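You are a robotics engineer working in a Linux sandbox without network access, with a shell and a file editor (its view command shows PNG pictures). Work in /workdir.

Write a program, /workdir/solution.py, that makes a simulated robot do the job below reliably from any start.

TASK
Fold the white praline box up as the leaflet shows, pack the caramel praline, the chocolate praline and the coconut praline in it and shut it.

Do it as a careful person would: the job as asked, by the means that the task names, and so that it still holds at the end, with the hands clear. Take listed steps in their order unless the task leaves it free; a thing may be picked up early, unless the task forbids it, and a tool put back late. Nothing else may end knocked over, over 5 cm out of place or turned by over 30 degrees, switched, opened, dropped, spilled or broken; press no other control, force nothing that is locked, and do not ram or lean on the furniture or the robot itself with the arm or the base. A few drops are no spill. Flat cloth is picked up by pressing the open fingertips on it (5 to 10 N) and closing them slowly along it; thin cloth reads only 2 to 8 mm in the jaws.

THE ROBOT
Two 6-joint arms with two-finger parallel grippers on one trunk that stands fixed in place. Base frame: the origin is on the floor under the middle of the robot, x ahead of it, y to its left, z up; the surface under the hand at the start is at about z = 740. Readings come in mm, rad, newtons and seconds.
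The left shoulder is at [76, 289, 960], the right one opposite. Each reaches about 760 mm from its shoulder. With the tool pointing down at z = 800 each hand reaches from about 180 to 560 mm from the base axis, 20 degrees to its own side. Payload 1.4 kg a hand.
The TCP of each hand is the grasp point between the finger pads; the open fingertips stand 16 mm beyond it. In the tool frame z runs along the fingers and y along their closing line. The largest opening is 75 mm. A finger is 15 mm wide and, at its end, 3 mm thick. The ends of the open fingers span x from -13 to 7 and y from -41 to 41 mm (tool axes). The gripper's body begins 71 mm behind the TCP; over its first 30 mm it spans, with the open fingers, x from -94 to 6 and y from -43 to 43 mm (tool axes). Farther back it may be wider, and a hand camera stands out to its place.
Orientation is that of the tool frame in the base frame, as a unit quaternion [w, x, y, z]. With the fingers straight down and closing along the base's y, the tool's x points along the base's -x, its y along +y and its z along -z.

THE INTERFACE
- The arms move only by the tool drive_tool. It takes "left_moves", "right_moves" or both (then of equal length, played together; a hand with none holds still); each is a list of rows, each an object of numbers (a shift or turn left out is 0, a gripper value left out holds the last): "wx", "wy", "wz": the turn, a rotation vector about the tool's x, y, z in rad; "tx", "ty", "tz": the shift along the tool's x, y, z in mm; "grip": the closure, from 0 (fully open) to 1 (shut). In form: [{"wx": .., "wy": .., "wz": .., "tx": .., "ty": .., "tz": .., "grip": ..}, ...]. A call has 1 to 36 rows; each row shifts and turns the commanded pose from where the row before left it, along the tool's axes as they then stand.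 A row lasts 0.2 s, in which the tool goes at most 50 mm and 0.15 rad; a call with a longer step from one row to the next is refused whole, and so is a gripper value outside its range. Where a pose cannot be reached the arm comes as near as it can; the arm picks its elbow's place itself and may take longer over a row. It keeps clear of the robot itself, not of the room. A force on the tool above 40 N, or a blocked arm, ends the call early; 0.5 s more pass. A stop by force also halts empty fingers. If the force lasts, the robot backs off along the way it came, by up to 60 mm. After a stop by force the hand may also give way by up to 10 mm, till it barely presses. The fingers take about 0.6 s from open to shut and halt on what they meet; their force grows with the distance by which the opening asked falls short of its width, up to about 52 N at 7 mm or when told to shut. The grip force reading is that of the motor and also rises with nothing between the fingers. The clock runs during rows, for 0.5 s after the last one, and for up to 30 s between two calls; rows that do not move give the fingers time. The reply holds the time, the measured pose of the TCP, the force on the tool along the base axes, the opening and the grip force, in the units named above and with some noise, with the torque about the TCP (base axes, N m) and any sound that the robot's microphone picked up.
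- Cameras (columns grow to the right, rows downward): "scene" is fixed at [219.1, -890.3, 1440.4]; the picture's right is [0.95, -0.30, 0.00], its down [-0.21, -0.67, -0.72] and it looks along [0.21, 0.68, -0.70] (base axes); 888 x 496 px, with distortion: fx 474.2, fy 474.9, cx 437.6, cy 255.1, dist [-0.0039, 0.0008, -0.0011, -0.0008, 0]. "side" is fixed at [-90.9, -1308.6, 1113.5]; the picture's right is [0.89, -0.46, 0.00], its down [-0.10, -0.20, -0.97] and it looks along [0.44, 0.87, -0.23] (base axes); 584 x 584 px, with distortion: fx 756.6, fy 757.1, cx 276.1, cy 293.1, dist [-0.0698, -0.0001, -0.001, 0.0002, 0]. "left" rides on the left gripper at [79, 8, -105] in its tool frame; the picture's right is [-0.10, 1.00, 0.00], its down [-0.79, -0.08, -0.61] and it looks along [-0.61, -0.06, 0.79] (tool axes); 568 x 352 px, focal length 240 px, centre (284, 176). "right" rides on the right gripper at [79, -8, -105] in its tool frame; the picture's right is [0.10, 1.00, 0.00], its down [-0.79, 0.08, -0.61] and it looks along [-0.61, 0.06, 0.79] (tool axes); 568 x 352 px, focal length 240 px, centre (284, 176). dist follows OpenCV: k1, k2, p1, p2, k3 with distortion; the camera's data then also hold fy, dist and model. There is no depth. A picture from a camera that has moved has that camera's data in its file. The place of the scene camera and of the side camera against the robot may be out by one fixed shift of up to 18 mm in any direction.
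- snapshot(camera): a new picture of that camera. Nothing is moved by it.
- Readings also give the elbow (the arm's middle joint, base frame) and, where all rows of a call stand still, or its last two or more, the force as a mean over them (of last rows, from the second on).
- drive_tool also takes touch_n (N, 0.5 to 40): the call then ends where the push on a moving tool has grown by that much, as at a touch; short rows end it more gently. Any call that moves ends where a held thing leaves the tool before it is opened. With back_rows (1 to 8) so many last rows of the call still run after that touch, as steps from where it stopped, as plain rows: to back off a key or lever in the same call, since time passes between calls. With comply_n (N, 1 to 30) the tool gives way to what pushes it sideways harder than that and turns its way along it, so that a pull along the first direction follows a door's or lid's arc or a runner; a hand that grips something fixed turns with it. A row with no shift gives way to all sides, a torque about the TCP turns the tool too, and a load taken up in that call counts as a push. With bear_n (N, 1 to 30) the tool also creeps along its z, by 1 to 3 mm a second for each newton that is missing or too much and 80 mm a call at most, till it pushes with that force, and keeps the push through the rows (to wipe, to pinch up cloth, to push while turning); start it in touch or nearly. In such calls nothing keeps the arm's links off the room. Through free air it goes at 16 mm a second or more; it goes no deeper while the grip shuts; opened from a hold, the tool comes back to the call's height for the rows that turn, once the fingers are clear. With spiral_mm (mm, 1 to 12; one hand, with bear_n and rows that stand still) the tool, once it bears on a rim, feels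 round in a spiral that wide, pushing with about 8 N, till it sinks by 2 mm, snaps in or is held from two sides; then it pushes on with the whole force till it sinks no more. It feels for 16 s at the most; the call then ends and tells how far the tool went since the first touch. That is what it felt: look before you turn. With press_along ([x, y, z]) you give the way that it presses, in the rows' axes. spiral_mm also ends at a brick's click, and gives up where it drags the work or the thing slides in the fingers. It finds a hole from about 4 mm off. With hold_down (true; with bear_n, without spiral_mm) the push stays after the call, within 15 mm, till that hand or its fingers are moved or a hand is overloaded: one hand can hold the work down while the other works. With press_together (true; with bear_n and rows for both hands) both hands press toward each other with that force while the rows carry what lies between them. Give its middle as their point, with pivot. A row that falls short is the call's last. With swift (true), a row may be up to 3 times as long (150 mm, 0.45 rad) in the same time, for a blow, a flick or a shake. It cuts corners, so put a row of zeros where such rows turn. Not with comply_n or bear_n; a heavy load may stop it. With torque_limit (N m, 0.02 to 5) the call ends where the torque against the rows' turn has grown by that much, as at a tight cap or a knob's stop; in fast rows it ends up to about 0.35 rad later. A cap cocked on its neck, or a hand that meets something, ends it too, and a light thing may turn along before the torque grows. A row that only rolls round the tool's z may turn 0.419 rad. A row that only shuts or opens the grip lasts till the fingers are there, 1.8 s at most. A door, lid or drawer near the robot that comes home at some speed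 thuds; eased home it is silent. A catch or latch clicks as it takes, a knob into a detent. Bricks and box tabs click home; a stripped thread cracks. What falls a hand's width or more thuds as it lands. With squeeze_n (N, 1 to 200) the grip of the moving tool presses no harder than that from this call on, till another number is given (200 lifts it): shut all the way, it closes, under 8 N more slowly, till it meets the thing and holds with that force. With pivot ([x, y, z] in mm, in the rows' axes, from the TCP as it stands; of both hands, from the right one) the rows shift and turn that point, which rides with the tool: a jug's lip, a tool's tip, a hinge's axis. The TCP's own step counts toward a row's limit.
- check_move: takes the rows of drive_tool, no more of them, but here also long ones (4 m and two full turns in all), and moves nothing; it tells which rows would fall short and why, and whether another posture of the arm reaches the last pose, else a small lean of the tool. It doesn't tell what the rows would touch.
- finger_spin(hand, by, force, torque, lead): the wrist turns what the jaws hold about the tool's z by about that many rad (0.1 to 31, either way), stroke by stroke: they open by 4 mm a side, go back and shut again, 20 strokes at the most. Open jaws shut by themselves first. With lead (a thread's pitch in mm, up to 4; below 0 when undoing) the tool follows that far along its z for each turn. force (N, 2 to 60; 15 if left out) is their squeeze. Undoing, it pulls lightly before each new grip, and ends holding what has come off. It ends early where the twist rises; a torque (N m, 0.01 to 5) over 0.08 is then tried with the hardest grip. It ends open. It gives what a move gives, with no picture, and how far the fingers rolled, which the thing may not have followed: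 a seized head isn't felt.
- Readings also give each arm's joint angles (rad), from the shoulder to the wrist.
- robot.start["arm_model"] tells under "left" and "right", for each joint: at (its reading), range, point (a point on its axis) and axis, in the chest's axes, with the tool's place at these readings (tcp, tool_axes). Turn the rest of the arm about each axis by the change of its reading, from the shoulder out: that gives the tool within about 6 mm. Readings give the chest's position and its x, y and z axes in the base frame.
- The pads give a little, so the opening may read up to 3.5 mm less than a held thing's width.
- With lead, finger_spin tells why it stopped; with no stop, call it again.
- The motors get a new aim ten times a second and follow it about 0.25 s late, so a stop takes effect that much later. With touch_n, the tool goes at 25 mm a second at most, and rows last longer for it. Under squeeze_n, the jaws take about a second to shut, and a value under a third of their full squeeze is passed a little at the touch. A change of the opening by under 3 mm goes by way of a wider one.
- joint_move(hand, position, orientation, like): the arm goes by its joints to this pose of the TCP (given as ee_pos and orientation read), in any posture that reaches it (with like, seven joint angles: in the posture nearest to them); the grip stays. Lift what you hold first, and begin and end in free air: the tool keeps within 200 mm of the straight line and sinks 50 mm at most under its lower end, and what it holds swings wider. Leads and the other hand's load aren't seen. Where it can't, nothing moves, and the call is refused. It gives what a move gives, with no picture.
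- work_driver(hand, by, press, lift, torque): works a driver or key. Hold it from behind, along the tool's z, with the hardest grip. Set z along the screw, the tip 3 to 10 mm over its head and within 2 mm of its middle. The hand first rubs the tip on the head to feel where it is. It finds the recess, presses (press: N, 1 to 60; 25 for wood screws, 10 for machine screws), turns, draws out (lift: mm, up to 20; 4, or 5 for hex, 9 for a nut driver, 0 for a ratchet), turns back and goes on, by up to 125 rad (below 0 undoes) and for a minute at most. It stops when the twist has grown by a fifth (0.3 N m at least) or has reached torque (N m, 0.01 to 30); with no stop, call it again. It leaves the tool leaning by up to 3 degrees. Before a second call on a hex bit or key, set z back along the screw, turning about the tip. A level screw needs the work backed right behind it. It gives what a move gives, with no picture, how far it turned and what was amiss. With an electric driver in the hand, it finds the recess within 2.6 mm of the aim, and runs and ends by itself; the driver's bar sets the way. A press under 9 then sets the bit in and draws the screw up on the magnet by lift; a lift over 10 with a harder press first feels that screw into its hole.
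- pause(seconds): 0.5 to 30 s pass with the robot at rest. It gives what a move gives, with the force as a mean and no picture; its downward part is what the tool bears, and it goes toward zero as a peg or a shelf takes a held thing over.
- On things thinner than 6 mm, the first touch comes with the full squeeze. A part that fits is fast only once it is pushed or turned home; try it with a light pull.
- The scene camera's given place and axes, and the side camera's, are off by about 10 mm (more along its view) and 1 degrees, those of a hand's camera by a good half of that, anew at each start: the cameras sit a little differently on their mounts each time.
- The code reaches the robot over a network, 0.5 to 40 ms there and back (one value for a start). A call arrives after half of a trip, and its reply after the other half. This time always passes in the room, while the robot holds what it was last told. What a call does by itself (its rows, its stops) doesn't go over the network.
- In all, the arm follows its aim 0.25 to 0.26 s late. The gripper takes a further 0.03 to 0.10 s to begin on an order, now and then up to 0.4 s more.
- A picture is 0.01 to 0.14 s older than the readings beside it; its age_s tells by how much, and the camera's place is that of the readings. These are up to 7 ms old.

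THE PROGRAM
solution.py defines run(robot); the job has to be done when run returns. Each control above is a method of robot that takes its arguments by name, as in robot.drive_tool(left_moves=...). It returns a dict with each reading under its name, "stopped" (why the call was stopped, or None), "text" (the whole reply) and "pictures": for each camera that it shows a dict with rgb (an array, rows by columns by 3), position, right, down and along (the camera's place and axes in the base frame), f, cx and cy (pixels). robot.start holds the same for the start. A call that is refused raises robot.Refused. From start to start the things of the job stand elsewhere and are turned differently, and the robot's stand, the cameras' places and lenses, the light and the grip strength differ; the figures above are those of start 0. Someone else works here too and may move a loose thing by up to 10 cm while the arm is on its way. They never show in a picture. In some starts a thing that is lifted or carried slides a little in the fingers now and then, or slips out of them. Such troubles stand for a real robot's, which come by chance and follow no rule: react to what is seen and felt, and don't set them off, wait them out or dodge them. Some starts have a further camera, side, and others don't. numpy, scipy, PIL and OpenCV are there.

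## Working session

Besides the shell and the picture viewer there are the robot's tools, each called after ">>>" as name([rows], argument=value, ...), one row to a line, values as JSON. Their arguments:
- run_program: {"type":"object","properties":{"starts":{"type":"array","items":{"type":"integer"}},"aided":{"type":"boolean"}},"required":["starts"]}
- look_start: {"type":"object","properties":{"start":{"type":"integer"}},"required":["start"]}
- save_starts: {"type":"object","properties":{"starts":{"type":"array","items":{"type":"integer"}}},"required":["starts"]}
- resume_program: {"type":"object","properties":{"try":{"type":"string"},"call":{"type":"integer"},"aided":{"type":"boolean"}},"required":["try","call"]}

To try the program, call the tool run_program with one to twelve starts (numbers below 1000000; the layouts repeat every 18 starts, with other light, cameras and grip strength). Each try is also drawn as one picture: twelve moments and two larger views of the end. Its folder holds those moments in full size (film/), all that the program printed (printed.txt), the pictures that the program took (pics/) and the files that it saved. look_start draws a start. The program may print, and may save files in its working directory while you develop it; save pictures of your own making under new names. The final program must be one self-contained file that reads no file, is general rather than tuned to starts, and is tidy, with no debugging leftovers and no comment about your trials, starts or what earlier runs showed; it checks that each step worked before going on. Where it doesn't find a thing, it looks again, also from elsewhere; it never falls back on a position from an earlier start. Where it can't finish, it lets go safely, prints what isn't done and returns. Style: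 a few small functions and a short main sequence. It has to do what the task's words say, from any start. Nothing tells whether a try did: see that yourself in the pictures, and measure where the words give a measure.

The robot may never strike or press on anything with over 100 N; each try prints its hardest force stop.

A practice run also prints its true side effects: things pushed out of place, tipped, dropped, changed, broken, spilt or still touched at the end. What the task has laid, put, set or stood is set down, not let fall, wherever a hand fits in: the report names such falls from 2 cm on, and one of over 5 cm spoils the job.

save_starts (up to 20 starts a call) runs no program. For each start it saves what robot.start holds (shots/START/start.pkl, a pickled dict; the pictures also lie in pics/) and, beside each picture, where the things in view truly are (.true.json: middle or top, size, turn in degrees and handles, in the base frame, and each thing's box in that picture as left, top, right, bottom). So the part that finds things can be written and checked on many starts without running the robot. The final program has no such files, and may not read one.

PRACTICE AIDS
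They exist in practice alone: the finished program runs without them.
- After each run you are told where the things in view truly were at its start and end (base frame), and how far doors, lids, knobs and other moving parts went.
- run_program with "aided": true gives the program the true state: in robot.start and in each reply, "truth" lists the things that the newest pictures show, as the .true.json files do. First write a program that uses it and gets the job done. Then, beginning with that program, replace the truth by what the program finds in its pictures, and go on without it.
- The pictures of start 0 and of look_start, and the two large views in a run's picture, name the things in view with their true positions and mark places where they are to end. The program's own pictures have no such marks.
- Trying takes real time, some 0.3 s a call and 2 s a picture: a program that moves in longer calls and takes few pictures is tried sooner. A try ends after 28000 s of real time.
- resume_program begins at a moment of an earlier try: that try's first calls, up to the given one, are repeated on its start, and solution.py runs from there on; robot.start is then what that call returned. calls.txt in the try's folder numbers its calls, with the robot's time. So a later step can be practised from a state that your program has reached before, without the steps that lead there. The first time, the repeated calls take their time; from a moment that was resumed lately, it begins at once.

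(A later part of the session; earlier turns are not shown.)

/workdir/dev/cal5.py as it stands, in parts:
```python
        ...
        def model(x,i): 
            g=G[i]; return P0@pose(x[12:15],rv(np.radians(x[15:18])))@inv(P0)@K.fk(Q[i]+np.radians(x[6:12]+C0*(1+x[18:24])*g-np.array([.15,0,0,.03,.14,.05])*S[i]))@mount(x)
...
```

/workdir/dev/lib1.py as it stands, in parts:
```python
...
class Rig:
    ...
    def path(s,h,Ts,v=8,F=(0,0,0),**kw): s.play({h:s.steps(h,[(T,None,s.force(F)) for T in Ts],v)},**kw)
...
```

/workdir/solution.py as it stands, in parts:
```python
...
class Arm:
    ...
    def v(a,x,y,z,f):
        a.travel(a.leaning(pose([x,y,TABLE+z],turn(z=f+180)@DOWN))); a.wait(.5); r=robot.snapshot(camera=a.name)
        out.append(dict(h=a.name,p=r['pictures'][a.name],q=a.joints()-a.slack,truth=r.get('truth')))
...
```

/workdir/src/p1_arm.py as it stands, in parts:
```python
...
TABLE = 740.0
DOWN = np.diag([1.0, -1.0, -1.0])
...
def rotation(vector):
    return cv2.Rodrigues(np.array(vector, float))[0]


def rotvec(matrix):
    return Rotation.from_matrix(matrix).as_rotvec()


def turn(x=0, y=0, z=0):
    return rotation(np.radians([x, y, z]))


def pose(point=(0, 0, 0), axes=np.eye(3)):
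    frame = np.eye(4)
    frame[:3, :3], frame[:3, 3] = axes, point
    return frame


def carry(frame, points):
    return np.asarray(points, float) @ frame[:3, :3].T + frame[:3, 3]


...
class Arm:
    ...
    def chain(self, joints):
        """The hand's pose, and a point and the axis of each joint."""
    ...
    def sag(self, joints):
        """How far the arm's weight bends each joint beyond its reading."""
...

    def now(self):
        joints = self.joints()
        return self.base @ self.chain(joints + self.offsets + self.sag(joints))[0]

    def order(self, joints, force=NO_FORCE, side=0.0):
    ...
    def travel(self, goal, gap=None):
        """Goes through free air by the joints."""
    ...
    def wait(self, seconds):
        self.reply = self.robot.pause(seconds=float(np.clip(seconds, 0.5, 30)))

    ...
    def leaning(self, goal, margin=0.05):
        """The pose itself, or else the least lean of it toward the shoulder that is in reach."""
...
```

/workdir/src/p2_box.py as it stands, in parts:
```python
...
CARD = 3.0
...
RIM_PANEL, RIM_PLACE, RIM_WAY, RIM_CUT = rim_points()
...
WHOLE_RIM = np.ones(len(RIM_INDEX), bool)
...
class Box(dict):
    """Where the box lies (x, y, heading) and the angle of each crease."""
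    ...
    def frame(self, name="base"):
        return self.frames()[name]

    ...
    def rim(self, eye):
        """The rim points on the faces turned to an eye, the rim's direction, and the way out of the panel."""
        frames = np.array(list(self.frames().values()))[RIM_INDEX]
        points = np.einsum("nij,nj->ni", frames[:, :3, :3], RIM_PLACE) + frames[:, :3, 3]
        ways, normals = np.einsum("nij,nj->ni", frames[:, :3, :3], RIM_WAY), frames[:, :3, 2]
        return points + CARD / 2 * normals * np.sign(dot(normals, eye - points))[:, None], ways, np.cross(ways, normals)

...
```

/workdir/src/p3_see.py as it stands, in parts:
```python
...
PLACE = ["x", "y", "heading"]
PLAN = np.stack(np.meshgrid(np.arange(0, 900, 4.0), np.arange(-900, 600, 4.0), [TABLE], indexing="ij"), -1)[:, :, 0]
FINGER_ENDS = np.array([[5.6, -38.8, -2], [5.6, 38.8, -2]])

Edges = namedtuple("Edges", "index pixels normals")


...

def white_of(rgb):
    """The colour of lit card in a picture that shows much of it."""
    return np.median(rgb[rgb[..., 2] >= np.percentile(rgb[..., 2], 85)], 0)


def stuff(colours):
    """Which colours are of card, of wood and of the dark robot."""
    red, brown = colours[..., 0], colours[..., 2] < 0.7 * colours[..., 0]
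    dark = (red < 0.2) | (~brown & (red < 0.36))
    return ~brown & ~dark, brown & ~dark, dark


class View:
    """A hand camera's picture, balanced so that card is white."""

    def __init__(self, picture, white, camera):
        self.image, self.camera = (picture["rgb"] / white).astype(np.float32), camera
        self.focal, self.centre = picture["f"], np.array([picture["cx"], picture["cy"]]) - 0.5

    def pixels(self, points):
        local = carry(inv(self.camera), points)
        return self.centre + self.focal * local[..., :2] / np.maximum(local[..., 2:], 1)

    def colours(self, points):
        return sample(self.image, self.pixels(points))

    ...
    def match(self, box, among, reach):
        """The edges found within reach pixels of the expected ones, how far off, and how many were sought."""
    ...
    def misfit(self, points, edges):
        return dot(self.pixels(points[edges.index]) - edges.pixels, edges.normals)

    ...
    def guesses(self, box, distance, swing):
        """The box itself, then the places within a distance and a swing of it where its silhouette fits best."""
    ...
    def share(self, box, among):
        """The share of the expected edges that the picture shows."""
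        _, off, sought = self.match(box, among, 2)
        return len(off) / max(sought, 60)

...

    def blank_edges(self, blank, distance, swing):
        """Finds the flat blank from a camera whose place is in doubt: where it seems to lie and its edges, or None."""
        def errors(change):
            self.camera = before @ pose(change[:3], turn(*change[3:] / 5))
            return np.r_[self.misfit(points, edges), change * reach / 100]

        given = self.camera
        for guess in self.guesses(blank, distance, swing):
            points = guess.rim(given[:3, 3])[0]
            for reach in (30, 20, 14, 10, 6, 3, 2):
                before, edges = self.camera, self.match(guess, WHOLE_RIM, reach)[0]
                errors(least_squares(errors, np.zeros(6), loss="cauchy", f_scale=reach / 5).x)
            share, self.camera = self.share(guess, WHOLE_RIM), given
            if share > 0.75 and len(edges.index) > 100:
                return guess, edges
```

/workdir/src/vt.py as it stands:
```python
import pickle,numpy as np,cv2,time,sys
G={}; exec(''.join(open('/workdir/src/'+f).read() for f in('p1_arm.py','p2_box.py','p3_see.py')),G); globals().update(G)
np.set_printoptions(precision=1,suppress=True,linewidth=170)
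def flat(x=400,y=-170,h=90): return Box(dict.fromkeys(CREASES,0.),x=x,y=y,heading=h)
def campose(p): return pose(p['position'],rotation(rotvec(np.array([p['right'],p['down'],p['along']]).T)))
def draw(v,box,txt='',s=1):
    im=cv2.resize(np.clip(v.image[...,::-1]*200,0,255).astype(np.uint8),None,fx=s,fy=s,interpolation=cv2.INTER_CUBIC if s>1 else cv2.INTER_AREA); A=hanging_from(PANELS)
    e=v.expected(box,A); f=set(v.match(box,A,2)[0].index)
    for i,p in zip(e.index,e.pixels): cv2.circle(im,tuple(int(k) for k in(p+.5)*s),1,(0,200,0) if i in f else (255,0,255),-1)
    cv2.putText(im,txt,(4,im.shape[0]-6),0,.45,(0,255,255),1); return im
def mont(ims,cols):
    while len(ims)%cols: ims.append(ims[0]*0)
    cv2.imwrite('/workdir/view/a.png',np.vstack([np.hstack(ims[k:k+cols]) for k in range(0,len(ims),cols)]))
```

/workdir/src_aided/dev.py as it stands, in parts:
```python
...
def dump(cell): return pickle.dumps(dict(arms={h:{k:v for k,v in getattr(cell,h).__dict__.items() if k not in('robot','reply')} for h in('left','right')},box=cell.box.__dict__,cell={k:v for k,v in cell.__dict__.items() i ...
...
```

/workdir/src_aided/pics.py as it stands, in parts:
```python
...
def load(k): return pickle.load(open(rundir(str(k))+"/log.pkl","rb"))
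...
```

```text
    out.append(dict(h=a.name,p=r['pictures'][a.name],q=a.joints()-a.slack,truth=r.get('truth'),t=r['clock']))
                                                                                                 ~^^^^^^^^^
KeyError: 'clock'

start 16: the program crashed; ended at 2 s after 3 calls; force stops 0; side effects: none; picture: runs/062_start16/film.png
truly, at the start (base frame, mm): white praline box middle [393.0, -98.0, 741.0], turned 150.0 degrees; caramel praline middle [308.0, 348.0, 758.0], turned -9.0 degrees; white praline box inside top [392.0, -100.0, 743.0], turned 150.0 degrees; chocolate praline middle [296.0, 269.0, 758.0], turned 31.0 degrees; coconut praline middle [283.0, 190.0, 758.0], turned 71.0 degrees; praline board middle [296.0, 269.0, 745.0], turned 171.0 degrees; white praline box right side middle [288.0, -37.0, 741.0], turned to 0.0 degrees (shut 90.0, open 0.0); white praline box right front ear middle [353.0, 73.0, 741.0], turned to -0.0 degrees (shut 90.0, open 0.0); white praline box right back ear middle [224.0, -146.0, 741.0], turned to 0.0 degrees (shut 90.0, open 0.0); white praline box back wall middle [329.0, -208.0, 741.0], turned to -0.0 degrees (shut 90.0, open 0.0); white praline box inner wall middle [486.0, 59.0, 741.0], turned to 0.0 degrees (shut 90.0, open 0.0); white praline box wall top middle [472.0, 35.0, 741.0], turned to -0.0 degrees (shut 90.0, open 0.0); white praline box front wall middle [457.0, 11.0, 741.0], turned to -0.0 degrees (shut 90.0, open 0.0); white praline box right lid wing middle [169.0, -259.0, 741.0], turned to 0.0 degrees (shut 90.0, open 0.0); white praline box lid middle [267.0, -312.0, 741.0], turned to -0.0 degrees (shut 90.0, open 0.0); white praline box left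 side middle [498.0, -160.0, 741.0], turned to 0.0 degrees (shut 90.0, open 0.0)
truly, at the end (base frame, mm): white praline box middle [393.0, -98.0, 741.0], turned 150.0 degrees; caramel praline middle [308.0, 348.0, 758.0], turned -9.0 degrees; white praline box inside top [392.0, -100.0, 743.0], turned 150.0 degrees; chocolate praline middle [296.0, 269.0, 758.0], turned 31.0 degrees; coconut praline middle [283.0, 190.0, 758.0], turned 71.0 degrees; white praline box right side middle [288.0, -37.0, 741.0], turned to 0.0 degrees (shut 90.0, open 0.0); praline board middle [296.0, 269.0, 745.0], turned 171.0 degrees; white praline box right back ear middle [224.0, -146.0, 741.0], turned to 0.0 degrees (shut 90.0, open 0.0); white praline box right front ear middle [353.0, 73.0, 741.0], turned to -0.0 degrees (shut 90.0, open 0.0); white praline box back wall middle [329.0, -208.0, 741.0], turned to -0.0 degrees (shut 90.0, open 0.0); white praline box front wall middle [457.0, 11.0, 741.0], turned to -0.0 degrees (shut 90.0, open 0.0); white praline box right lid wing middle [169.0, -259.0, 741.0], turned to 0.0 degrees (shut 90.0, open 0.0); white praline box wall top middle [472.0, 35.0, 741.0], turned to -0.0 degrees (shut 90.0, open 0.0); white praline box lid middle [267.0, -312.0, 741.0], turned to -0.0 degrees (shut 90.0, open 0.0); white praline box inner wall middle [486.0, 59.0, 741.0], turned to 0.0 degrees (shut 90.0, open 0.0); white praline box left side middle [498.0, -160.0, 741.0], turned to 0.0 degrees (shut 90.0, open 0.0)
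truly, parts that move: white praline box right side turns from 90 (shut) to 0 (open) degrees: 0 at the start, 0 to 0 on the way, 0 at the end; white praline box right front ear turns from 90 (shut) to 0 (open) degrees: -0 at the start, -0 to -0 on the way, -0 at the end; white praline box right back ear turns from 90 (shut) to 0 (open) degrees: 0 at the start, 0 to 0 on the way, 0 at the end; white praline box back wall turns from 90 (shut) to 0 (open) degrees: -0 at the start, -0 to -0 on the way, -0 at the end; white praline box inner wall turns from 90 (shut) to 0 (open) degrees: 0 at the start, 0 to 0 on the way, 0 at the end; white praline box wall top turns from 90 (shut) to 0 (open) degrees: -0 at the start, -0 to -0 on the way, -0 at the end; white praline box front wall turns from 90 (shut) to 0 (open) degrees: -0 at the start, -0 to -0 on the way, -0 at the end; white praline box right lid wing turns from 90 (shut) to 0 (open) degrees: 0 at the start, 0 to 0 on the way, 0 at the end
Traceback (most recent call last):
  File "solution.py", line 272, in run
    v(L,300,330,230,-10); v(L,400,450,230,-90)
    ~^^^^^^^^^^^^^^^^^^^
  File "solution.py", line 271, in v
    out.append(dict(h=a.name,p=r['pictures'][a.name],q=a.joints()-a.slack,truth=r.get('truth'),t=r['clock']))
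                                                                                                 ~^^^^^^^^^
KeyError: 'clock'

start 17: the program crashed; ended at 2 s after 3 calls; force stops 0; side effects: none; picture: runs/062_start17/film.png
truly, at the start (base frame, mm): white praline box middle [444.0, -284.0, 741.0], turned 162.0 degrees; caramel praline middle [339.0, 197.0, 758.0], turned 5.0 degrees; white praline box inside top [444.0, -286.0, 743.0], turned 162.0 degrees; chocolate praline middle [346.0, 117.0, 758.0], turned 45.0 degrees; coconut praline middle [353.0, 38.0, 758.0], turned 85.0 degrees; white praline box right side middle [329.0, -246.0, 741.0], turned to 0.0 degrees (shut 90.0, open 0.0); praline board middle [346.0, 117.0, 745.0], turned -175.0 degrees; white praline box right back ear middle [290.0, -366.0, 741.0], turned to 0.0 degrees (shut 90.0, open 0.0); white praline box right front ear middle [368.0, -125.0, 741.0], turned to -0.0 degrees (shut 90.0, open 0.0); white praline box back wall middle [405.0, -405.0, 741.0], turned to -0.0 degrees (shut 90.0, open 0.0); white praline box front wall middle [484.0, -163.0, 741.0], turned to -0.0 degrees (shut 90.0, open 0.0); white praline box wall top middle [492.0, -136.0, 741.0], turned to -0.0 degrees (shut 90.0, open 0.0); white praline box inner wall middle [501.0, -110.0, 741.0], turned to 0.0 degrees (shut 90.0, open 0.0); white praline box left side middle [560.0, -322.0, 741.0], turned to 0.0 degrees (shut 90.0, open 0.0); white praline box left back ear middle [521.0, -442.0, 741.0], turned to 0.0 degrees (shut 90.0, open 0.0); white praline box left front ear middle [599.0, -200.0, 741.0], turned to -0.0 degrees (shut 90.0, open 0.0)
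truly, at the end (base frame, mm): white praline box middle [444.0, -284.0, 741.0], turned 162.0 degrees; caramel praline middle [339.0, 197.0, 758.0], turned 5.0 degrees; white praline box inside top [444.0, -286.0, 743.0], turned 162.0 degrees; chocolate praline middle [346.0, 117.0, 758.0], turned 45.0 degrees; coconut praline middle [353.0, 38.0, 758.0], turned 85.0 degrees; white praline box right side middle [329.0, -246.0, 741.0], turned to 0.0 degrees (shut 90.0, open 0.0); white praline box right back ear middle [290.0, -366.0, 741.0], turned to 0.0 degrees (shut 90.0, open 0.0); white praline box right front ear middle [368.0, -125.0, 741.0], turned to -0.0 degrees (shut 90.0, open 0.0); white praline box back wall middle [405.0, -405.0, 741.0], turned to -0.0 degrees (shut 90.0, open 0.0); white praline box front wall middle [484.0, -163.0, 741.0], turned to -0.0 degrees (shut 90.0, open 0.0); white praline box wall top middle [492.0, -136.0, 741.0], turned to -0.0 degrees (shut 90.0, open 0.0); white praline box inner wall middle [501.0, -110.0, 741.0], turned to 0.0 degrees (shut 90.0, open 0.0); white praline box left side middle [560.0, -322.0, 741.0], turned to 0.0 degrees (shut 90.0, open 0.0); white praline box left back ear middle [521.0, -442.0, 741.0], turned to 0.0 degrees (shut 90.0, open 0.0); praline board middle [346.0, 117.0, 745.0], turned -175.0 degrees; white praline box left front ear middle [599.0, -200.0, 741.0], turned to -0.0 degrees (shut 90.0, open 0.0)
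truly, parts that move: white praline box right side turns from 90 (shut) to 0 (open) degrees: 0 at the start, 0 to 0 on the way, 0 at the end; white praline box right back ear turns from 90 (shut) to 0 (open) degrees: 0 at the start, 0 to 0 on the way, 0 at the end; white praline box right front ear turns from 90 (shut) to 0 (open) degrees: -0 at the start, -0 to -0 on the way, -0 at the end; white praline box back wall turns from 90 (shut) to 0 (open) degrees: -0 at the start, -0 to -0 on the way, -0 at the end; white praline box front wall turns from 90 (shut) to 0 (open) degrees: -0 at the start, -0 to -0 on the way, -0 at the end; white praline box wall top turns from 90 (shut) to 0 (open) degrees: -0 at the start, -0 to -0 on the way, -0 at the end; white praline box inner wall turns from 90 (shut) to 0 (open) degrees: 0 at the start, 0 to 0 on the way, 0 at the end; white praline box left side turns from 90 (shut) to 0 (open) degrees: 0 at the start, 0 to 0 on the way, 0 at the end
Traceback (most recent call last):
  File "solution.py", line 272, in run
    v(L,300,330,230,-10); v(L,400,450,230,-90)
    ~^^^^^^^^^^^^^^^^^^^
  File "solution.py", line 271, in v
    out.append(dict(h=a.name,p=r['pictures'][a.name],q=a.joints()-a.slack,truth=r.get('truth'),t=r['clock']))
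                                                                                                 ~^^^^^^^^^
KeyError: 'clock'
```

```bash
cd /workdir/runs; for d in 062_*; do echo $d $(stat -c %y $d/solution.py | cut -c12-19) $(stat -c %y $d/log.pkl | cut -c12-19); done
```

```text
062_start0 19:15:11
062_start10 19:15:56
062_start16 19:15:32
062_start17 19:15:10
062_start2 19:15:33
062_start3 19:15:56
062_start4 19:15:11
062_start5 19:15:59
062_start6 19:15:09
062_start7 19:15:35
062_start8 19:15:34
062_start9 19:15:57stat: cannot statx '062_start0/log.pkl': No such file or directory
stat: cannot statx '062_start10/log.pkl': No such file or directory
stat: cannot statx '062_start16/log.pkl': No such file or directory
stat: cannot statx '062_start17/log.pkl': No such file or directory
stat: cannot statx '062_start2/log.pkl': No such file or directory
stat: cannot statx '062_start3/log.pkl': No such file or directory
stat: cannot statx '062_start4/log.pkl': No such file or directory
stat: cannot statx '062_start5/log.pkl': No such file or directory
stat: cannot statx '062_start6/log.pkl': No such file or directory
stat: cannot statx '062_start7/log.pkl': No such file or directory
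stat: cannot statx '062_start8/log.pkl': No such file or directory
stat: cannot statx '062_start9/log.pkl': No such file or directory
```

```bash
cd /workdir; sed -i "s/,t=r\['clock'\])/)/" solution.py; tail -9 solution.py; python3 - <<'E'
import pickle,os
G={}; exec(open('/workdir/solution.py').read(),G)
st=pickle.load(open('/workdir/shots/13/start.pkl','rb'))
class R:
    start=st; Refused=RuntimeError
    def joint_move(s,hand,position,orientation,like): print(hand,G['np'].round(position),G['np'].degrees(like).round()); st[hand+'_joint angles']=like; return st
    def pause(s,seconds): return st
    def snapshot(s,camera): return dict(pictures=st['pictures'])
os.chdir('/tmp'); G['run'](R())
E
```

```text
    L,R=Arm(robot,'left'),Arm(robot,'right'); out=[]
    def v(a,x,y,z,f):
        a.travel(a.leaning(pose([x,y,TABLE+z],turn(z=f+180)@DOWN))); a.wait(.5); r=robot.snapshot(camera=a.name)
        out.append(dict(h=a.name,p=r['pictures'][a.name],q=a.joints()-a.slack,truth=r.get('truth')))
    v(L,300,330,230,-10); v(L,400,450,230,-90)
    v(R,330,-230,270,0); v(R,370,-20,230,90); v(R,380,-340,280,90); v(R,380,-200,250,-90)
    R.travel(pose([330,-450,TABLE+190],turn(z=180)@DOWN))
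    v(L,380,0,200,60); v(L,280,160,200,0)
    pickle.dump((robot.start,out),open('log.pkl','wb'))
left [297. 333. 991.] [ -4.   3.   0. 100.  77.  90. -14.]
left [403. 454. 990.] [ -17.   19.    0.   81.   80.   90. -107.]
right [ 331. -234. 1037.] [12.  8.  0. 85. 83. 90. 12.]
right [375. -15. 991.] [ 46.  33.   0.  60.  79.  91. -44.]
right [ 376. -342. 1042.] [  1.   8.   0.  84.  85.  91. -89.]
right [ 383. -195. 1004.] [ 10.  12.   0.  86.  83.  90. 100.]
right [ 332. -454.  944.] [-26.  17.   0.  93.  70.  90. -26.]
left [381.  -4. 961.] [37. 37.  0. 60. 82. 90. 97.]
left [284. 160. 960.] [ 28.   6.   0. 104.  70.  90.  28.]
```

>>> run_program(starts=[0,2,4,6], aided=true)

```text
start 0: the program ran to its end; ended at 21 s after 25 calls; force stops 0; side effects: none; picture: runs/063_start0/film.png
truly, at the start (base frame, mm): white praline box middle [493.0, -252.0, 741.0], turned 154.0 degrees; caramel praline middle [463.0, 53.0, 758.0], turned -160.0 degrees; white praline box inside top [493.0, -253.0, 743.0], turned 154.0 degrees; chocolate praline middle [436.0, 128.0, 758.0], turned -120.0 degrees; coconut praline middle [408.0, 203.0, 758.0], turned -80.0 degrees; praline board middle [436.0, 128.0, 745.0], turned 20.0 degrees; white praline box right front ear middle [440.0, -84.0, 741.0], turned to -0.0 degrees (shut 90.0, open 0.0); white praline box right side middle [384.0, -199.0, 741.0], turned to 0.0 degrees (shut 90.0, open 0.0); white praline box right back ear middle [329.0, -313.0, 741.0], turned to 0.0 degrees (shut 90.0, open 0.0); white praline box inner wall middle [573.0, -87.0, 741.0], turned to 0.0 degrees (shut 90.0, open 0.0); white praline box wall top middle [561.0, -112.0, 741.0], turned to -0.0 degrees (shut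 90.0, open 0.0); white praline box front wall middle [549.0, -138.0, 741.0], turned to -0.0 degrees (shut 90.0, open 0.0); white praline box back wall middle [438.0, -366.0, 741.0], turned to -0.0 degrees (shut 90.0, open 0.0); white praline box right lid wing middle [283.0, -430.0, 741.0], turned to 0.0 degrees (shut 90.0, open 0.0); white praline box lid middle [385.0, -475.0, 741.0], turned to 0.0 degrees (shut 90.0, open 0.0); white praline box left side middle [603.0, -305.0, 741.0], turned to 0.0 degrees (shut 90.0, open 0.0)
truly, at the end (base frame, mm): white praline box middle [493.0, -252.0, 741.0], turned 154.0 degrees; caramel praline middle [463.0, 53.0, 758.0], turned -160.0 degrees; white praline box inside top [493.0, -253.0, 743.0], turned 154.0 degrees; chocolate praline middle [436.0, 128.0, 758.0], turned -120.0 degrees; coconut praline middle [408.0, 203.0, 758.0], turned -80.0 degrees; white praline box right lid wing middle [283.0, -430.0, 741.0], turned to 0.0 degrees (shut 90.0, open 0.0); white praline box lid middle [385.0, -475.0, 741.0], turned to 0.0 degrees (shut 90.0, open 0.0); white praline box lid flap middle [334.0, -581.0, 741.0], turned to 0.0 degrees (shut 90.0, open 0.0); white praline box back wall middle [438.0, -366.0, 741.0], turned to -0.0 degrees (shut 90.0, open 0.0); white praline box right back ear middle [329.0, -313.0, 741.0], turned to 0.0 degrees (shut 90.0, open 0.0); praline board middle [436.0, 128.0, 745.0], turned 20.0 degrees; white praline box left lid wing middle [484.0, -527.0, 741.0], turned to 0.0 degrees (shut 90.0, open 0.0); white praline box left back ear middle [548.0, -418.0, 741.0], turned to 0.0 degrees (shut 90.0, open 0.0); white praline box right side middle [384.0, -199.0, 741.0], turned to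 0.0 degrees (shut 90.0, open 0.0); white praline box right front ear middle [440.0, -84.0, 741.0], turned to -0.0 degrees (shut 90.0, open 0.0); white praline box left side middle [603.0, -305.0, 741.0], turned to 0.0 degrees (shut 90.0, open 0.0)
truly, parts that move: white praline box right front ear turns from 90 (shut) to 0 (open) degrees: -0 at the start, -0 to -0 on the way, -0 at the end; white praline box right side turns from 90 (shut) to 0 (open) degrees: 0 at the start, 0 to 0 on the way, 0 at the end; white praline box right back ear turns from 90 (shut) to 0 (open) degrees: 0 at the start, 0 to 0 on the way, 0 at the end; white praline box inner wall turns from 90 (shut) to 0 (open) degrees: 0 at the start, 0 to 0 on the way, 0 at the end; white praline box wall top turns from 90 (shut) to 0 (open) degrees: -0 at the start, -0 to -0 on the way, -0 at the end; white praline box front wall turns from 90 (shut) to 0 (open) degrees: -0 at the start, -0 to -0 on the way, -0 at the end; white praline box back wall turns from 90 (shut) to 0 (open) degrees: -0 at the start, -0 to -0 on the way, -0 at the end; white praline box right lid wing turns from 90 (shut) to 0 (open) degrees: 0 at the start, 0 to 0 on the way, 0 at the end

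start 2: the program ran to its end; ended at 21 s after 25 calls; force stops 0; side effects: none; picture: runs/063_start2/film.png
truly, at the start (base frame, mm): white praline box middle [312.0, -199.0, 741.0], turned 152.0 degrees; caramel praline middle [481.0, 121.0, 758.0], turned -88.0 degrees; white praline box inside top [312.0, -200.0, 743.0], turned 152.0 degrees; chocolate praline middle [401.0, 118.0, 758.0], turned -48.0 degrees; coconut praline middle [321.0, 115.0, 758.0], turned -8.0 degrees; praline board middle [401.0, 118.0, 745.0], turned 92.0 degrees; white praline box right front ear middle [265.0, -29.0, 741.0], turned to -0.0 degrees (shut 90.0, open 0.0); white praline box inner wall middle [398.0, -37.0, 741.0], turned to 0.0 degrees (shut 90.0, open 0.0); white praline box wall top middle [385.0, -62.0, 741.0], turned to -0.0 degrees (shut 90.0, open 0.0); white praline box front wall middle [372.0, -87.0, 741.0], turned to -0.0 degrees (shut 90.0, open 0.0); white praline box right side middle [205.0, -141.0, 741.0], turned to 0.0 degrees (shut 90.0, open 0.0); white praline box left side middle [420.0, -256.0, 741.0], turned to 0.0 degrees (shut 90.0, open 0.0); white praline box back wall middle [253.0, -310.0, 741.0], turned to -0.0 degrees (shut 90.0, open 0.0); white praline box left front ear middle [480.0, -143.0, 741.0], turned to -0.0 degrees (shut 90.0, open 0.0); white praline box left back ear middle [360.0, -367.0, 741.0], turned to 0.0 degrees (shut 90.0, open 0.0); red napkin middle [551.0, 310.0, 753.0], its own corners [[619.0, 294.0, 741.0], [626.0, 374.0, 751.0], [450.0, 289.0, 741.0], [558.0, 210.0, 742.0]], 35% lying open
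truly, at the end (base frame, mm): white praline box middle [312.0, -199.0, 741.0], turned 152.0 degrees; caramel praline middle [481.0, 121.0, 758.0], turned -88.0 degrees; white praline box inside top [312.0, -200.0, 743.0], turned 152.0 degrees; chocolate praline middle [401.0, 118.0, 758.0], turned -48.0 degrees; coconut praline middle [321.0, 115.0, 758.0], turned -8.0 degrees; white praline box left lid wing middle [293.0, -473.0, 741.0], turned to 0.0 degrees (shut 90.0, open 0.0); white praline box left back ear middle [360.0, -367.0, 741.0], turned to 0.0 degrees (shut 90.0, open 0.0); praline board middle [401.0, 118.0, 745.0], turned 92.0 degrees; white praline box lid middle [196.0, -418.0, 741.0], turned to -0.0 degrees (shut 90.0, open 0.0); white praline box back wall middle [253.0, -310.0, 741.0], turned to -0.0 degrees (shut 90.0, open 0.0); white praline box right front ear middle [265.0, -29.0, 741.0], turned to -0.0 degrees (shut 90.0, open 0.0); white praline box lid flap middle [141.0, -521.0, 741.0], turned to 0.0 degrees (shut 90.0, open 0.0); white praline box left side middle [420.0, -256.0, 741.0], turned to 0.0 degrees (shut 90.0, open 0.0); white praline box inner wall middle [398.0, -37.0, 741.0], turned to 0.0 degrees (shut 90.0, open 0.0); white praline box right lid wing middle [96.0, -368.0, 741.0], turned to 0.0 degrees (shut 90.0, open 0.0); white praline box wall top middle [385.0, -62.0, 741.0], turned to -0.0 degrees (shut 90.0, open 0.0)
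truly, parts that move: white praline box right front ear turns from 90 (shut) to 0 (open) degrees: -0 at the start, -0 to -0 on the way, -0 at the end; white praline box inner wall turns from 90 (shut) to 0 (open) degrees: 0 at the start, 0 to 0 on the way, 0 at the end; white praline box wall top turns from 90 (shut) to 0 (open) degrees: -0 at the start, -0 to -0 on the way, -0 at the end; white praline box front wall turns from 90 (shut) to 0 (open) degrees: -0 at the start, -0 to -0 on the way, -0 at the end; white praline box right side turns from 90 (shut) to 0 (open) degrees: 0 at the start, 0 to 0 on the way, 0 at the end; white praline box left side turns from 90 (shut) to 0 (open) degrees: 0 at the start, 0 to 0 on the way, 0 at the end; white praline box back wall turns from 90 (shut) to 0 (open) degrees: -0 at the start, -0 to -0 on the way, -0 at the end; white praline box left front ear turns from 90 (shut) to 0 (open) degrees: -0 at the start, -0 to -0 on the way, -0 at the end

start 4: the program ran to its end; ended at 21 s after 25 calls; force stops 0; side effects: none; picture: runs/063_start4/film.png
truly, at the start (base frame, mm): white praline box middle [483.0, -75.0, 741.0], turned 168.0 degrees; caramel praline middle [741.0, 232.0, 758.0], turned -86.0 degrees; white praline box inside top [483.0, -76.0, 743.0], turned 168.0 degrees; chocolate praline middle [662.0, 227.0, 758.0], turned -46.0 degrees; coconut praline middle [582.0, 222.0, 758.0], turned -6.0 degrees; white praline box right side middle [364.0, -49.0, 741.0], turned to 0.0 degrees (shut 90.0, open 0.0); white praline box right back ear middle [338.0, -172.0, 741.0], turned to 0.0 degrees (shut 90.0, open 0.0); white praline box right front ear middle [391.0, 76.0, 741.0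], turned to -0.0 degrees (shut 90.0, open 0.0); white praline box inner wall middle [522.0, 104.0, 741.0], turned to 0.0 degrees (shut 90.0, open 0.0); white praline box wall top middle [516.0, 77.0, 741.0], turned to -0.0 degrees (shut 90.0, open 0.0); white praline box back wall middle [456.0, -198.0, 741.0], turned to -0.0 degrees (shut 90.0, open 0.0); white praline box front wall middle [510.0, 49.0, 741.0], turned to -0.0 degrees (shut 90.0, open 0.0); white praline box right lid wing middle [321.0, -297.0, 741.0], turned to 0.0 degrees (shut 90.0, open 0.0); white praline box lid middle [431.0, -317.0, 741.0], turned to -0.0 degrees (shut 90.0, open 0.0); praline board middle [662.0, 227.0, 745.0], turned 94.0 degrees; white praline box left side middle [602.0, -100.0, 741.0], turned to 0.0 degrees (shut 90.0, open 0.0)
truly, at the end (base frame, mm): white praline box middle [483.0, -75.0, 741.0], turned 168.0 degrees; caramel praline middle [741.0, 232.0, 758.0], turned -86.0 degrees; white praline box inside top [483.0, -76.0, 743.0], turned 168.0 degrees; chocolate praline middle [662.0, 227.0, 758.0], turned -46.0 degrees; coconut praline middle [582.0, 222.0, 758.0], turned -6.0 degrees; white praline box lid flap middle [406.0, -432.0, 741.0], turned to 0.0 degrees (shut 90.0, open 0.0); white praline box right front ear middle [391.0, 76.0, 741.0], turned to -0.0 degrees (shut 90.0, open 0.0); white praline box right lid wing middle [321.0, -297.0, 741.0], turned to 0.0 degrees (shut 90.0, open 0.0); white praline box lid middle [431.0, -317.0, 741.0], turned to -0.0 degrees (shut 90.0, open 0.0); white praline box right side middle [364.0, -49.0, 741.0], turned to 0.0 degrees (shut 90.0, open 0.0); white praline box left lid wing middle [539.0, -344.0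, 741.0], turned to 0.0 degrees (shut 90.0, open 0.0); white praline box inner wall middle [522.0, 104.0, 741.0], turned to 0.0 degrees (shut 90.0, open 0.0); white praline box wall top middle [516.0, 77.0, 741.0], turned to -0.0 degrees (shut 90.0, open 0.0); white praline box front wall middle [510.0, 49.0, 741.0], turned to -0.0 degrees (shut 90.0, open 0.0); white praline box right back ear middle [338.0, -172.0, 741.0], turned to 0.0 degrees (shut 90.0, open 0.0); white praline box back wall middle [456.0, -198.0, 741.0], turned to -0.0 degrees (shut 90.0, open 0.0)
truly, parts that move: white praline box right side turns from 90 (shut) to 0 (open) degrees: 0 at the start, 0 to 0 on the way, 0 at the end; white praline box right back ear turns from 90 (shut) to 0 (open) degrees: 0 at the start, 0 to 0 on the way, 0 at the end; white praline box right front ear turns from 90 (shut) to 0 (open) degrees: -0 at the start, -0 to -0 on the way, -0 at the end; white praline box inner wall turns from 90 (shut) to 0 (open) degrees: 0 at the start, 0 to 0 on the way, 0 at the end; white praline box wall top turns from 90 (shut) to 0 (open) degrees: -0 at the start, -0 to -0 on the way, -0 at the end; white praline box back wall turns from 90 (shut) to 0 (open) degrees: -0 at the start, -0 to -0 on the way, -0 at the end; white praline box front wall turns from 90 (shut) to 0 (open) degrees: -0 at the start, -0 to -0 on the way, -0 at the end; white praline box right lid wing turns from 90 (shut) to 0 (open) degrees: 0 at the start, 0 to 0 on the way, 0 at the end

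start 6: the program ran to its end; ended at 20 s after 25 calls; force stops 0; side effects: none; picture: runs/063_start6/film.png
truly, at the start (base frame, mm): white praline box middle [424.0, -199.0, 741.0], turned 153.0 degrees; caramel praline middle [424.0, 173.0, 758.0], turned -51.0 degrees; white praline box inside top [423.0, -200.0, 743.0], turned 153.0 degrees; chocolate praline middle [362.0, 123.0, 758.0], turned -11.0 degrees; coconut praline middle [300.0, 72.0, 758.0], turned 29.0 degrees; praline board middle [362.0, 123.0, 745.0], turned 129.0 degrees; white praline box right side middle [316.0, -143.0, 741.0], turned to 0.0 degrees (shut 90.0, open 0.0); white praline box right back ear middle [258.0, -255.0, 741.0], turned to 0.0 degrees (shut 90.0, open 0.0); white praline box right front ear middle [375.0, -30.0, 741.0], turned to -0.0 degrees (shut 90.0, open 0.0); white praline box back wall middle [365.0, -311.0, 741.0], turned to -0.0 degrees (shut 90.0, open 0.0); white praline box front wall middle [482.0, -86.0, 741.0], turned to -0.0 degrees (shut 90.0, open 0.0); white praline box wall top middle [495.0, -61.0, 741.0], turned to -0.0 degrees (shut 90.0, open 0.0); white praline box right lid wing middle [209.0, -371.0, 741.0], turned to 0.0 degrees (shut 90.0, open 0.0); white praline box inner wall middle [508.0, -36.0, 741.0], turned to 0.0 degrees (shut 90.0, open 0.0); white praline box left side middle [532.0, -255.0, 741.0], turned to 0.0 degrees (shut 90.0, open 0.0); white praline box lid middle [310.0, -419.0, 741.0], turned to -0.0 degrees (shut 90.0, open 0.0)
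truly, at the end (base frame, mm): white praline box middle [424.0, -199.0, 741.0], turned 153.0 degrees; caramel praline middle [424.0, 173.0, 758.0], turned -51.0 degrees; white praline box inside top [423.0, -200.0, 743.0], turned 153.0 degrees; chocolate praline middle [362.0, 123.0, 758.0], turned -11.0 degrees; coconut praline middle [300.0, 72.0, 758.0], turned 29.0 degrees; white praline box lid middle [310.0, -419.0, 741.0], turned to -0.0 degrees (shut 90.0, open 0.0); white praline box left lid wing middle [407.0, -474.0, 741.0], turned to 0.0 degrees (shut 90.0, open 0.0); praline board middle [362.0, 123.0, 745.0], turned 129.0 degrees; white praline box lid flap middle [256.0, -523.0, 741.0], turned to 0.0 degrees (shut 90.0, open 0.0); white praline box right lid wing middle [209.0, -371.0, 741.0], turned to 0.0 degrees (shut 90.0, open 0.0); white praline box back wall middle [365.0, -311.0, 741.0], turned to -0.0 degrees (shut 90.0, open 0.0); white praline box left back ear middle [474.0, -367.0, 741.0], turned to 0.0 degrees (shut 90.0, open 0.0); white praline box right back ear middle [258.0, -255.0, 741.0], turned to 0.0 degrees (shut 90.0, open 0.0); white praline box right front ear middle [375.0, -30.0, 741.0], turned to -0.0 degrees (shut 90.0, open 0.0); white praline box left side middle [532.0, -255.0, 741.0], turned to 0.0 degrees (shut 90.0, open 0.0); white praline box inner wall middle [508.0, -36.0, 741.0], turned to 0.0 degrees (shut 90.0, open 0.0)
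truly, parts that move: white praline box right side turns from 90 (shut) to 0 (open) degrees: 0 at the start, 0 to 0 on the way, 0 at the end; white praline box right back ear turns from 90 (shut) to 0 (open) degrees: 0 at the start, 0 to 0 on the way, 0 at the end; white praline box right front ear turns from 90 (shut) to 0 (open) degrees: -0 at the start, -0 to -0 on the way, -0 at the end; white praline box back wall turns from 90 (shut) to 0 (open) degrees: -0 at the start, -0 to -0 on the way, -0 at the end; white praline box front wall turns from 90 (shut) to 0 (open) degrees: -0 at the start, -0 to -0 on the way, -0 at the end; white praline box wall top turns from 90 (shut) to 0 (open) degrees: -0 at the start, -0 to -0 on the way, -0 at the end; white praline box right lid wing turns from 90 (shut) to 0 (open) degrees: 0 at the start, 0 to 0 on the way, 0 at the end; white praline box inner wall turns from 90 (shut) to 0 (open) degrees: 0 at the start, 0 to 0 on the way, 0 at the end
```

```bash
cd /workdir/src; cat > /tmp/t3.py <<'E'
import sys; sys.path.insert(0,'/workdir/src')
from vt import *
ims=[]
for s in(2,4,6):
    st,out=pickle.load(open(f'/workdir/runs/063_start{s}/log.pkl','rb'))
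    for o in out: ims.append(cv2.resize(o['p']['rgb'][...,::-1],None,fx=.62,fy=.62,interpolation=cv2.INTER_AREA))
mont(ims,4)
E
python3 /tmp/t3.py
```

```text
(no output)
```

View /workdir/view/a.png

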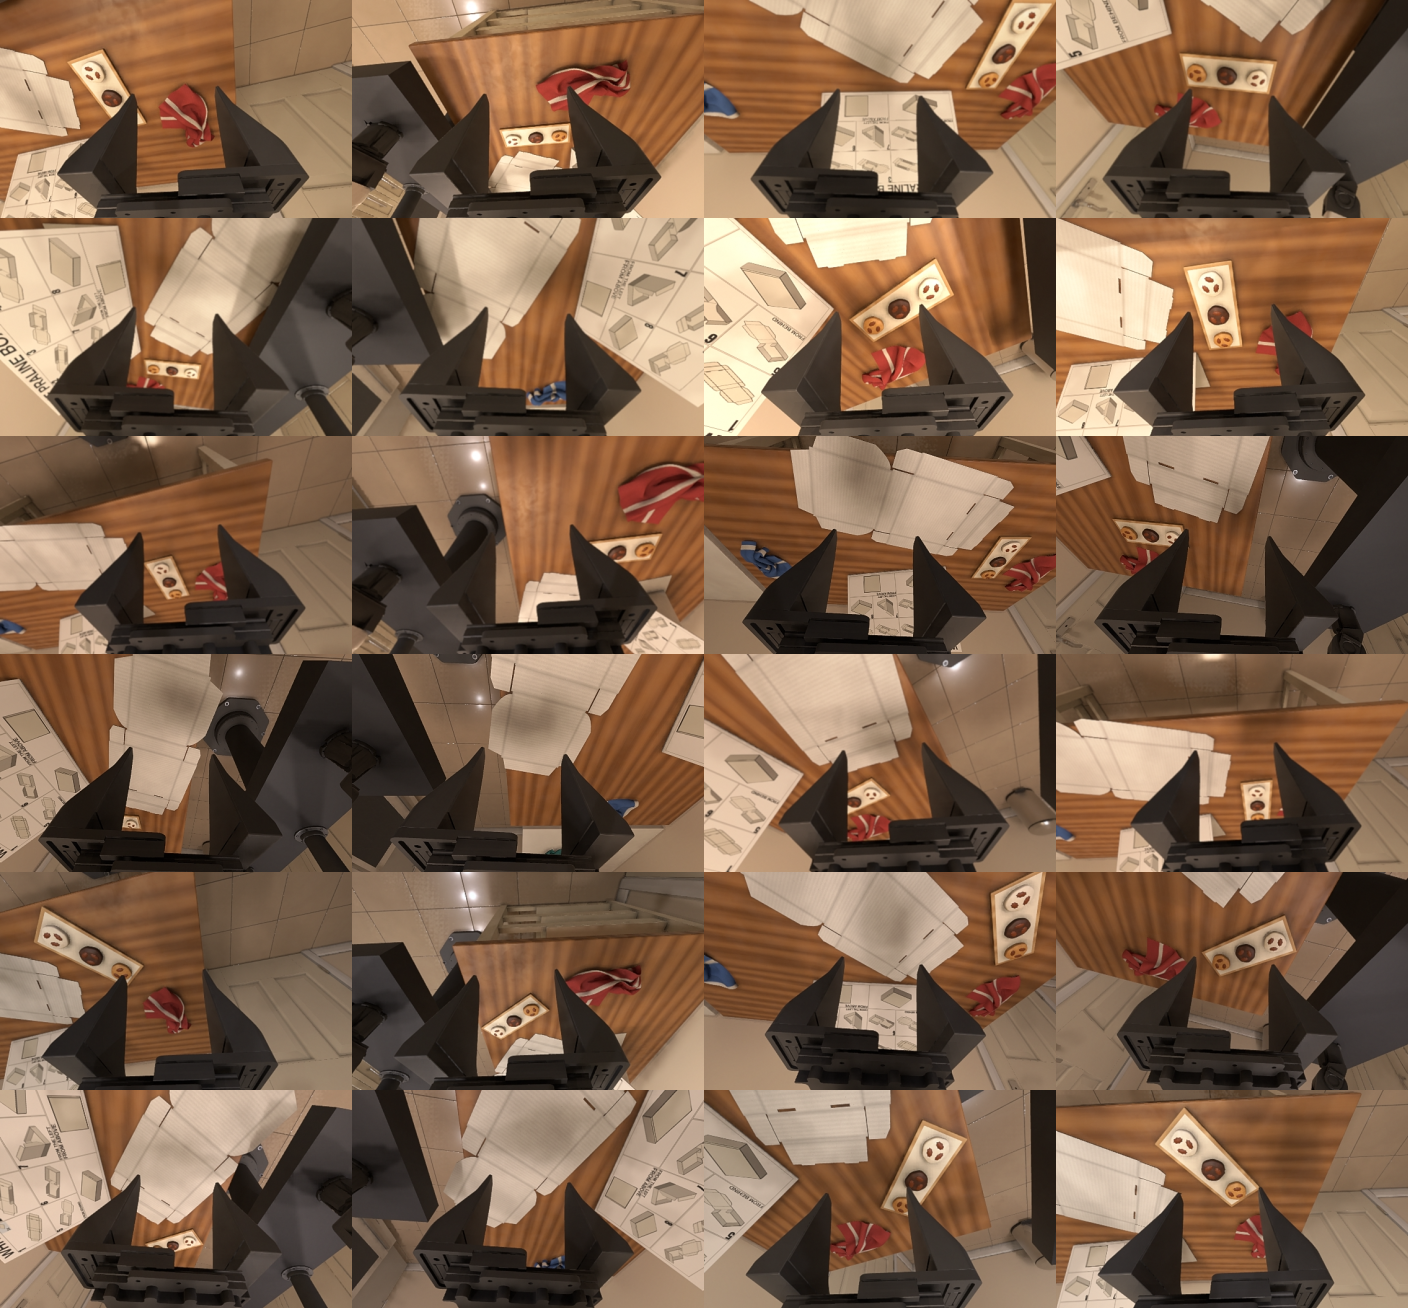

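```bash
cd /workdir/src; python3 - <<'E'
import re
s=open('p3_see.py').read()
s=s.replace('''def white_of(rgb):
    """The colour of lit card in a picture that shows much of it."""
    return np.median(rgb[rgb[..., 2] >= np.percentile(rgb[..., 2], 85)], 0)


''','')
s=s.replace('''    def __init__(self, picture, white, camera):
        self.image, self.camera = (picture["rgb"] / white).astype(np.float32), camera
''','''    def __init__(self, picture, joints, camera):
        rgb, self.joints, self.camera = picture["rgb"], joints, camera
        self.image = np.float32(rgb / np.median(rgb[rgb[..., 2] >= np.percentile(rgb[..., 2], 88)], 0))
''')
s=s[:s.index('    def blank_edges')]+'''    def blank_edges(self, blank):
        """Finds the flat blank from a camera whose place is in doubt: where it seems to lie and its edges, or None."""
        def errors(change):
            self.camera = before @ pose(change[:3], turn(*change[3:] / 5))
            return np.r_[self.misfit(points, edges), change * reach / 100]

        given = self.camera
        for guess in list(self.guesses(blank, 320, 60))[1:6]:
            points = guess.rim(given[:3, 3])[0]
            for reach in (30, 20, 14, 10, 6, 3, 2):
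                before, edges = self.camera, self.match(guess, WHOLE_RIM, reach)[0]
                errors(least_squares(errors, np.zeros(6), loss="cauchy", f_scale=reach / 5).x)
            share, self.camera = self.share(guess, WHOLE_RIM), given
            if share > 0.75 and len(edges.index) > 150:
                return guess, edges


def finger_ends(views):
    """The pixels of the open fingertips, which stay dark in every view."""
    brightest, ends = np.max([view.image[120:185, :, 2] for view in views], 0), []
    for left in (190, 320):
        patch = cv2.resize(brightest[:, left:left + 60], None, fx=4, fy=4)
        _, labels, sizes, _ = cv2.connectedComponentsWithStats(np.uint8(patch < np.percentile(patch, [5, 60]).mean()))
        ends.append(np.argwhere(labels == 1 + sizes[1:, 4].argmax())[:200].mean(0)[::-1] / 4 - 0.375 + [left, 120])
    return np.array(ends)


class SeeingArm(Arm):
    """An arm and its camera. Views of the flat blank show how both differ from their given model."""

    def __init__(self, robot, name):
        super().__init__(robot, name)
        picture = robot.start["pictures"][name]
        axes = rotation(rotvec(np.transpose([picture[axis] for axis in ("right", "down", "along")])))
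        self.given_mount = self.mount = inv(self.command) @ pose(picture["position"], axes)
        self.flaws = np.zeros(18)

    def view(self):
        self.wait(0.5)
        joints = self.joints() - self.slack
        return View(self.robot.snapshot(camera=self.name)["pictures"][self.name], joints, self.true_pose(joints) @ self.mount)

    def hover(self, x, y, height, facing=0, tilt=(0, 0)):
        self.travel(self.leaning(pose([x, y, TABLE + height], turn(*tilt) @ turn(z=facing + 180) @ DOWN)), 75)

    def view_from(self, *stand):
        self.hover(*stand)
        return self.view()

    def adjust(self, blank, freedom, views, sightings):
        """Fits the camera's mount, the joints' offsets, the arm's base and the blank's place to the seen edges."""
        def errors(values):
            self.flaws, shoulder = values[:18], pose(self.points[0])
            mount, offsets, base = (self.flaws * FLAWS).reshape(3, 6)
            self.mount, self.offsets = self.given_mount @ pose(mount[:3], turn(*mount[3:])), np.radians(offsets)
            self.base = shoulder @ pose(base[:3], turn(*base[3:])) @ inv(shoulder)
            blank.update(zip(PLACE, place + values[18:] * freedom))
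            for view in views:
                view.camera = self.true_pose(view.joints) @ self.mount
            points = carry(blank.frame(), RIM_PLACE + [0, 0, CARD / 2])
            tips = views[0].pixels(carry(views[0].camera @ inv(self.mount), FINGER_ENDS))
            return np.concatenate([view.misfit(points, edges) for view, edges in sightings]
                                  + [np.repeat(tips - ends, 100), np.repeat(values / 3, 100)])

        ends, place = finger_ends(views), np.array([blank[key] for key in PLACE])
        errors(least_squares(errors, np.r_[self.flaws, 0, 0, 0], loss="soft_l1", max_nfev=12, ftol=1e-3).x)

    def calibrate(self, blank, known, views):
        """Gives the blank's place if all views agree on it, or else None."""
        found = [(view, *sighting) for view in views[:4] if (sighting := view.blank_edges(blank))]
        if not found:
            return None
        blank, freedom = (Box(blank), 0) if known else (found[0][1], 200)
        self.adjust(blank, freedom, views, [(view, edges) for view, _, edges in found])
        for reach in (16, 8, 4):
            self.adjust(blank, freedom, views, [(view, view.match(blank, WHOLE_RIM, reach)[0]) for view in views])
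        matches = [view.match(blank, WHOLE_RIM, 3) for view in views]
        return blank if all(len(off) > 0.75 * sought - 10 for _, off, sought in matches) else None
'''
s=s.replace('''
Edges = named''','''FLAWS = np.array([4, 4, 7, 0.6, 0.6, 0.6,  1.5, 2, 2, 4, 2, 3,  25, 8, 8, 0.4, 1, 0.3])     # likely sizes

Edges = named''')
open('p3_see.py','w').write(s)
a=open('p1_arm.py').read()
a=a.replace('''    def now(self):
        joints = self.joints()
        return self.base @ self.chain(joints + self.offsets + self.sag(joints))[0]
''','''    def true_pose(self, joints):
        return self.base @ self.chain(joints + self.offsets + self.sag(joints))[0]

    def now(self):
        return self.true_pose(self.joints())
''')
open('p1_arm.py','w').write(a)
E
cat >> vt.py <<'E'
def load63(s):
    st,out=pickle.load(open(f'/workdir/runs/063_start{s}/log.pkl','rb'))
    class R: start=st
    A={h:SeeingArm(R,h) for h in('left','right')}
    V={h:[View(o['p'],o['q'],A[h].true_pose(o['q'])@A[h].mount) for o in out if o['h']==h] for h in A}
    T={t['name']:t for o in out for t in o['truth']}
    return A,V,T
E
cat > /tmp/t3.py <<'E'
import sys; sys.path.insert(0,'/workdir/src')
from vt import *
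ims=[]; OUT={}
for s in(0,2,4,6):
    A,V,T=load63(s); t=time.time()
    b=A['right'].calibrate(flat(),False,V['right']); print(s,b and [round(b[k],1) for k in PLACE],T['white praline box']['centre'],T['white praline box']['yaw']-90,A['right'].flaws*FLAWS,round(time.time()-t,1))
    b2=A['left'].calibrate(b,True,V['left']); print('  ',b2 is not None,A['left'].flaws*FLAWS,[round(v.share(b,WHOLE_RIM),2) for v in V['right']+V['left']])
    OUT[s]=([(v.image,v.camera,v.focal,v.centre) for v in V['left']+V['right']],T,dict(b))
    C=np.array([stuff(v.colours(PLAN)) for v in V['right']+V['left']]); card,wood=C[:,0].sum(0),C[:,1].sum(0)
    col=np.array([v.colours(PLAN) for v in V['right']+V['left']]); r=np.where(C[:,2],np.nan,col[...,2]/(col[...,0]+1e-3))
    ims.append(np.uint8(np.dstack([card*60,wood*60,(wood==0)*(card>0)*255]).clip(0,255))[::-1,::-1]); ims.append(cv2.applyColorMap(np.uint8(np.nan_to_num(np.nanmin(r,0)).clip(0,1)*255),cv2.COLORMAP_JET)[::-1,::-1])
pickle.dump(OUT,open('/tmp/o63.pkl','wb')); mont(ims,4)
E
python3 /tmp/t3.py 2>&1 | grep -v -i -e warn -e nanmin
```

```text
0 [np.float64(495.3), np.float64(-250.7), np.float64(64.4)] [493.0, -252.0, 741.0] 64.0 [ 3.1  4.1 -7.3  0.4  0.  -0.2 -0.  -0.6 -0.3 -1.1 -0.7  0.5  0.   0.   0.1  0.1 -0.1 -0. ] 3.5
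   False [0. 0. 0. 0. 0. 0. 0. 0. 0. 0. 0. 0. 0. 0. 0. 0. 0. 0.] [np.float64(0.92), 0.08, np.float64(0.93), np.float64(0.95), np.float64(0.01), np.float64(0.02), np.float64(0.0), np.float64(0.31)]
2 [np.float64(317.5), np.float64(-196.4), np.float64(61.9)] [312.0, -199.0, 741.0] 62.0 [-2.3 -0.8  2.2 -0.1  0.9  0.2  0.  -0.4 -0.5 -1.6 -0.6  3.4 -0.   0.  -1.4 -0.1 -0.4  0. ] 3.5
   True [-0.   0.5  3.9 -0.6  0.   0.1 -0.1  0.2  1.1  0.4 -1.4 -0.  17.8  4.7  2.2  0.2 -0.9  0. ] [np.float64(0.95), np.float64(1.0), np.float64(0.91), np.float64(0.98), np.float64(0.89), np.float64(0.85), np.float64(0.98), np.float64(0.87)]
4 [np.float64(485.0), np.float64(-81.5), np.float64(76.8)] [483.0, -75.0, 741.0] 78.0 [ 3.9 -4.1  1.3  0.1  0.1 -0.2  0.  -1.1 -0.4 -0.2  2.   4.2  0.   0.  -1.6 -0.1 -0.1  0. ] 3.6
   True [-1.6  1.7 -3.2  0.5 -0.6  0.7  1.  -0.1 -0.1 -0.7  1.1  2.9 10.2  0.5  0.2  0.1 -1.1 -0. ] [np.float64(0.93), np.float64(0.9), np.float64(0.96), np.float64(1.0), np.float64(0.9), np.float64(0.89), np.float64(0.94), np.float64(0.92)]
6 [np.float64(425.1), np.float64(-208.2), np.float64(61.6)] [424.0, -199.0, 741.0] 63.0 [-2.4  3.3 -4.6 -0.5  0.  -0.7 -0.  -1.3 -0.4 -0.9  1.7 -1.5 -0.  -0.  -3.1  0.  -0.2 -0. ] 3.4
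   False [0. 0. 0. 0. 0. 0. 0. 0. 0. 0. 0. 0. 0. 0. 0. 0. 0. 0.] [np.float64(0.92), 0.98, np.float64(0.87), np.float64(0.87), np.float64(0.03), np.float64(0.21), np.float64(0.19), np.float64(0.01)]
```

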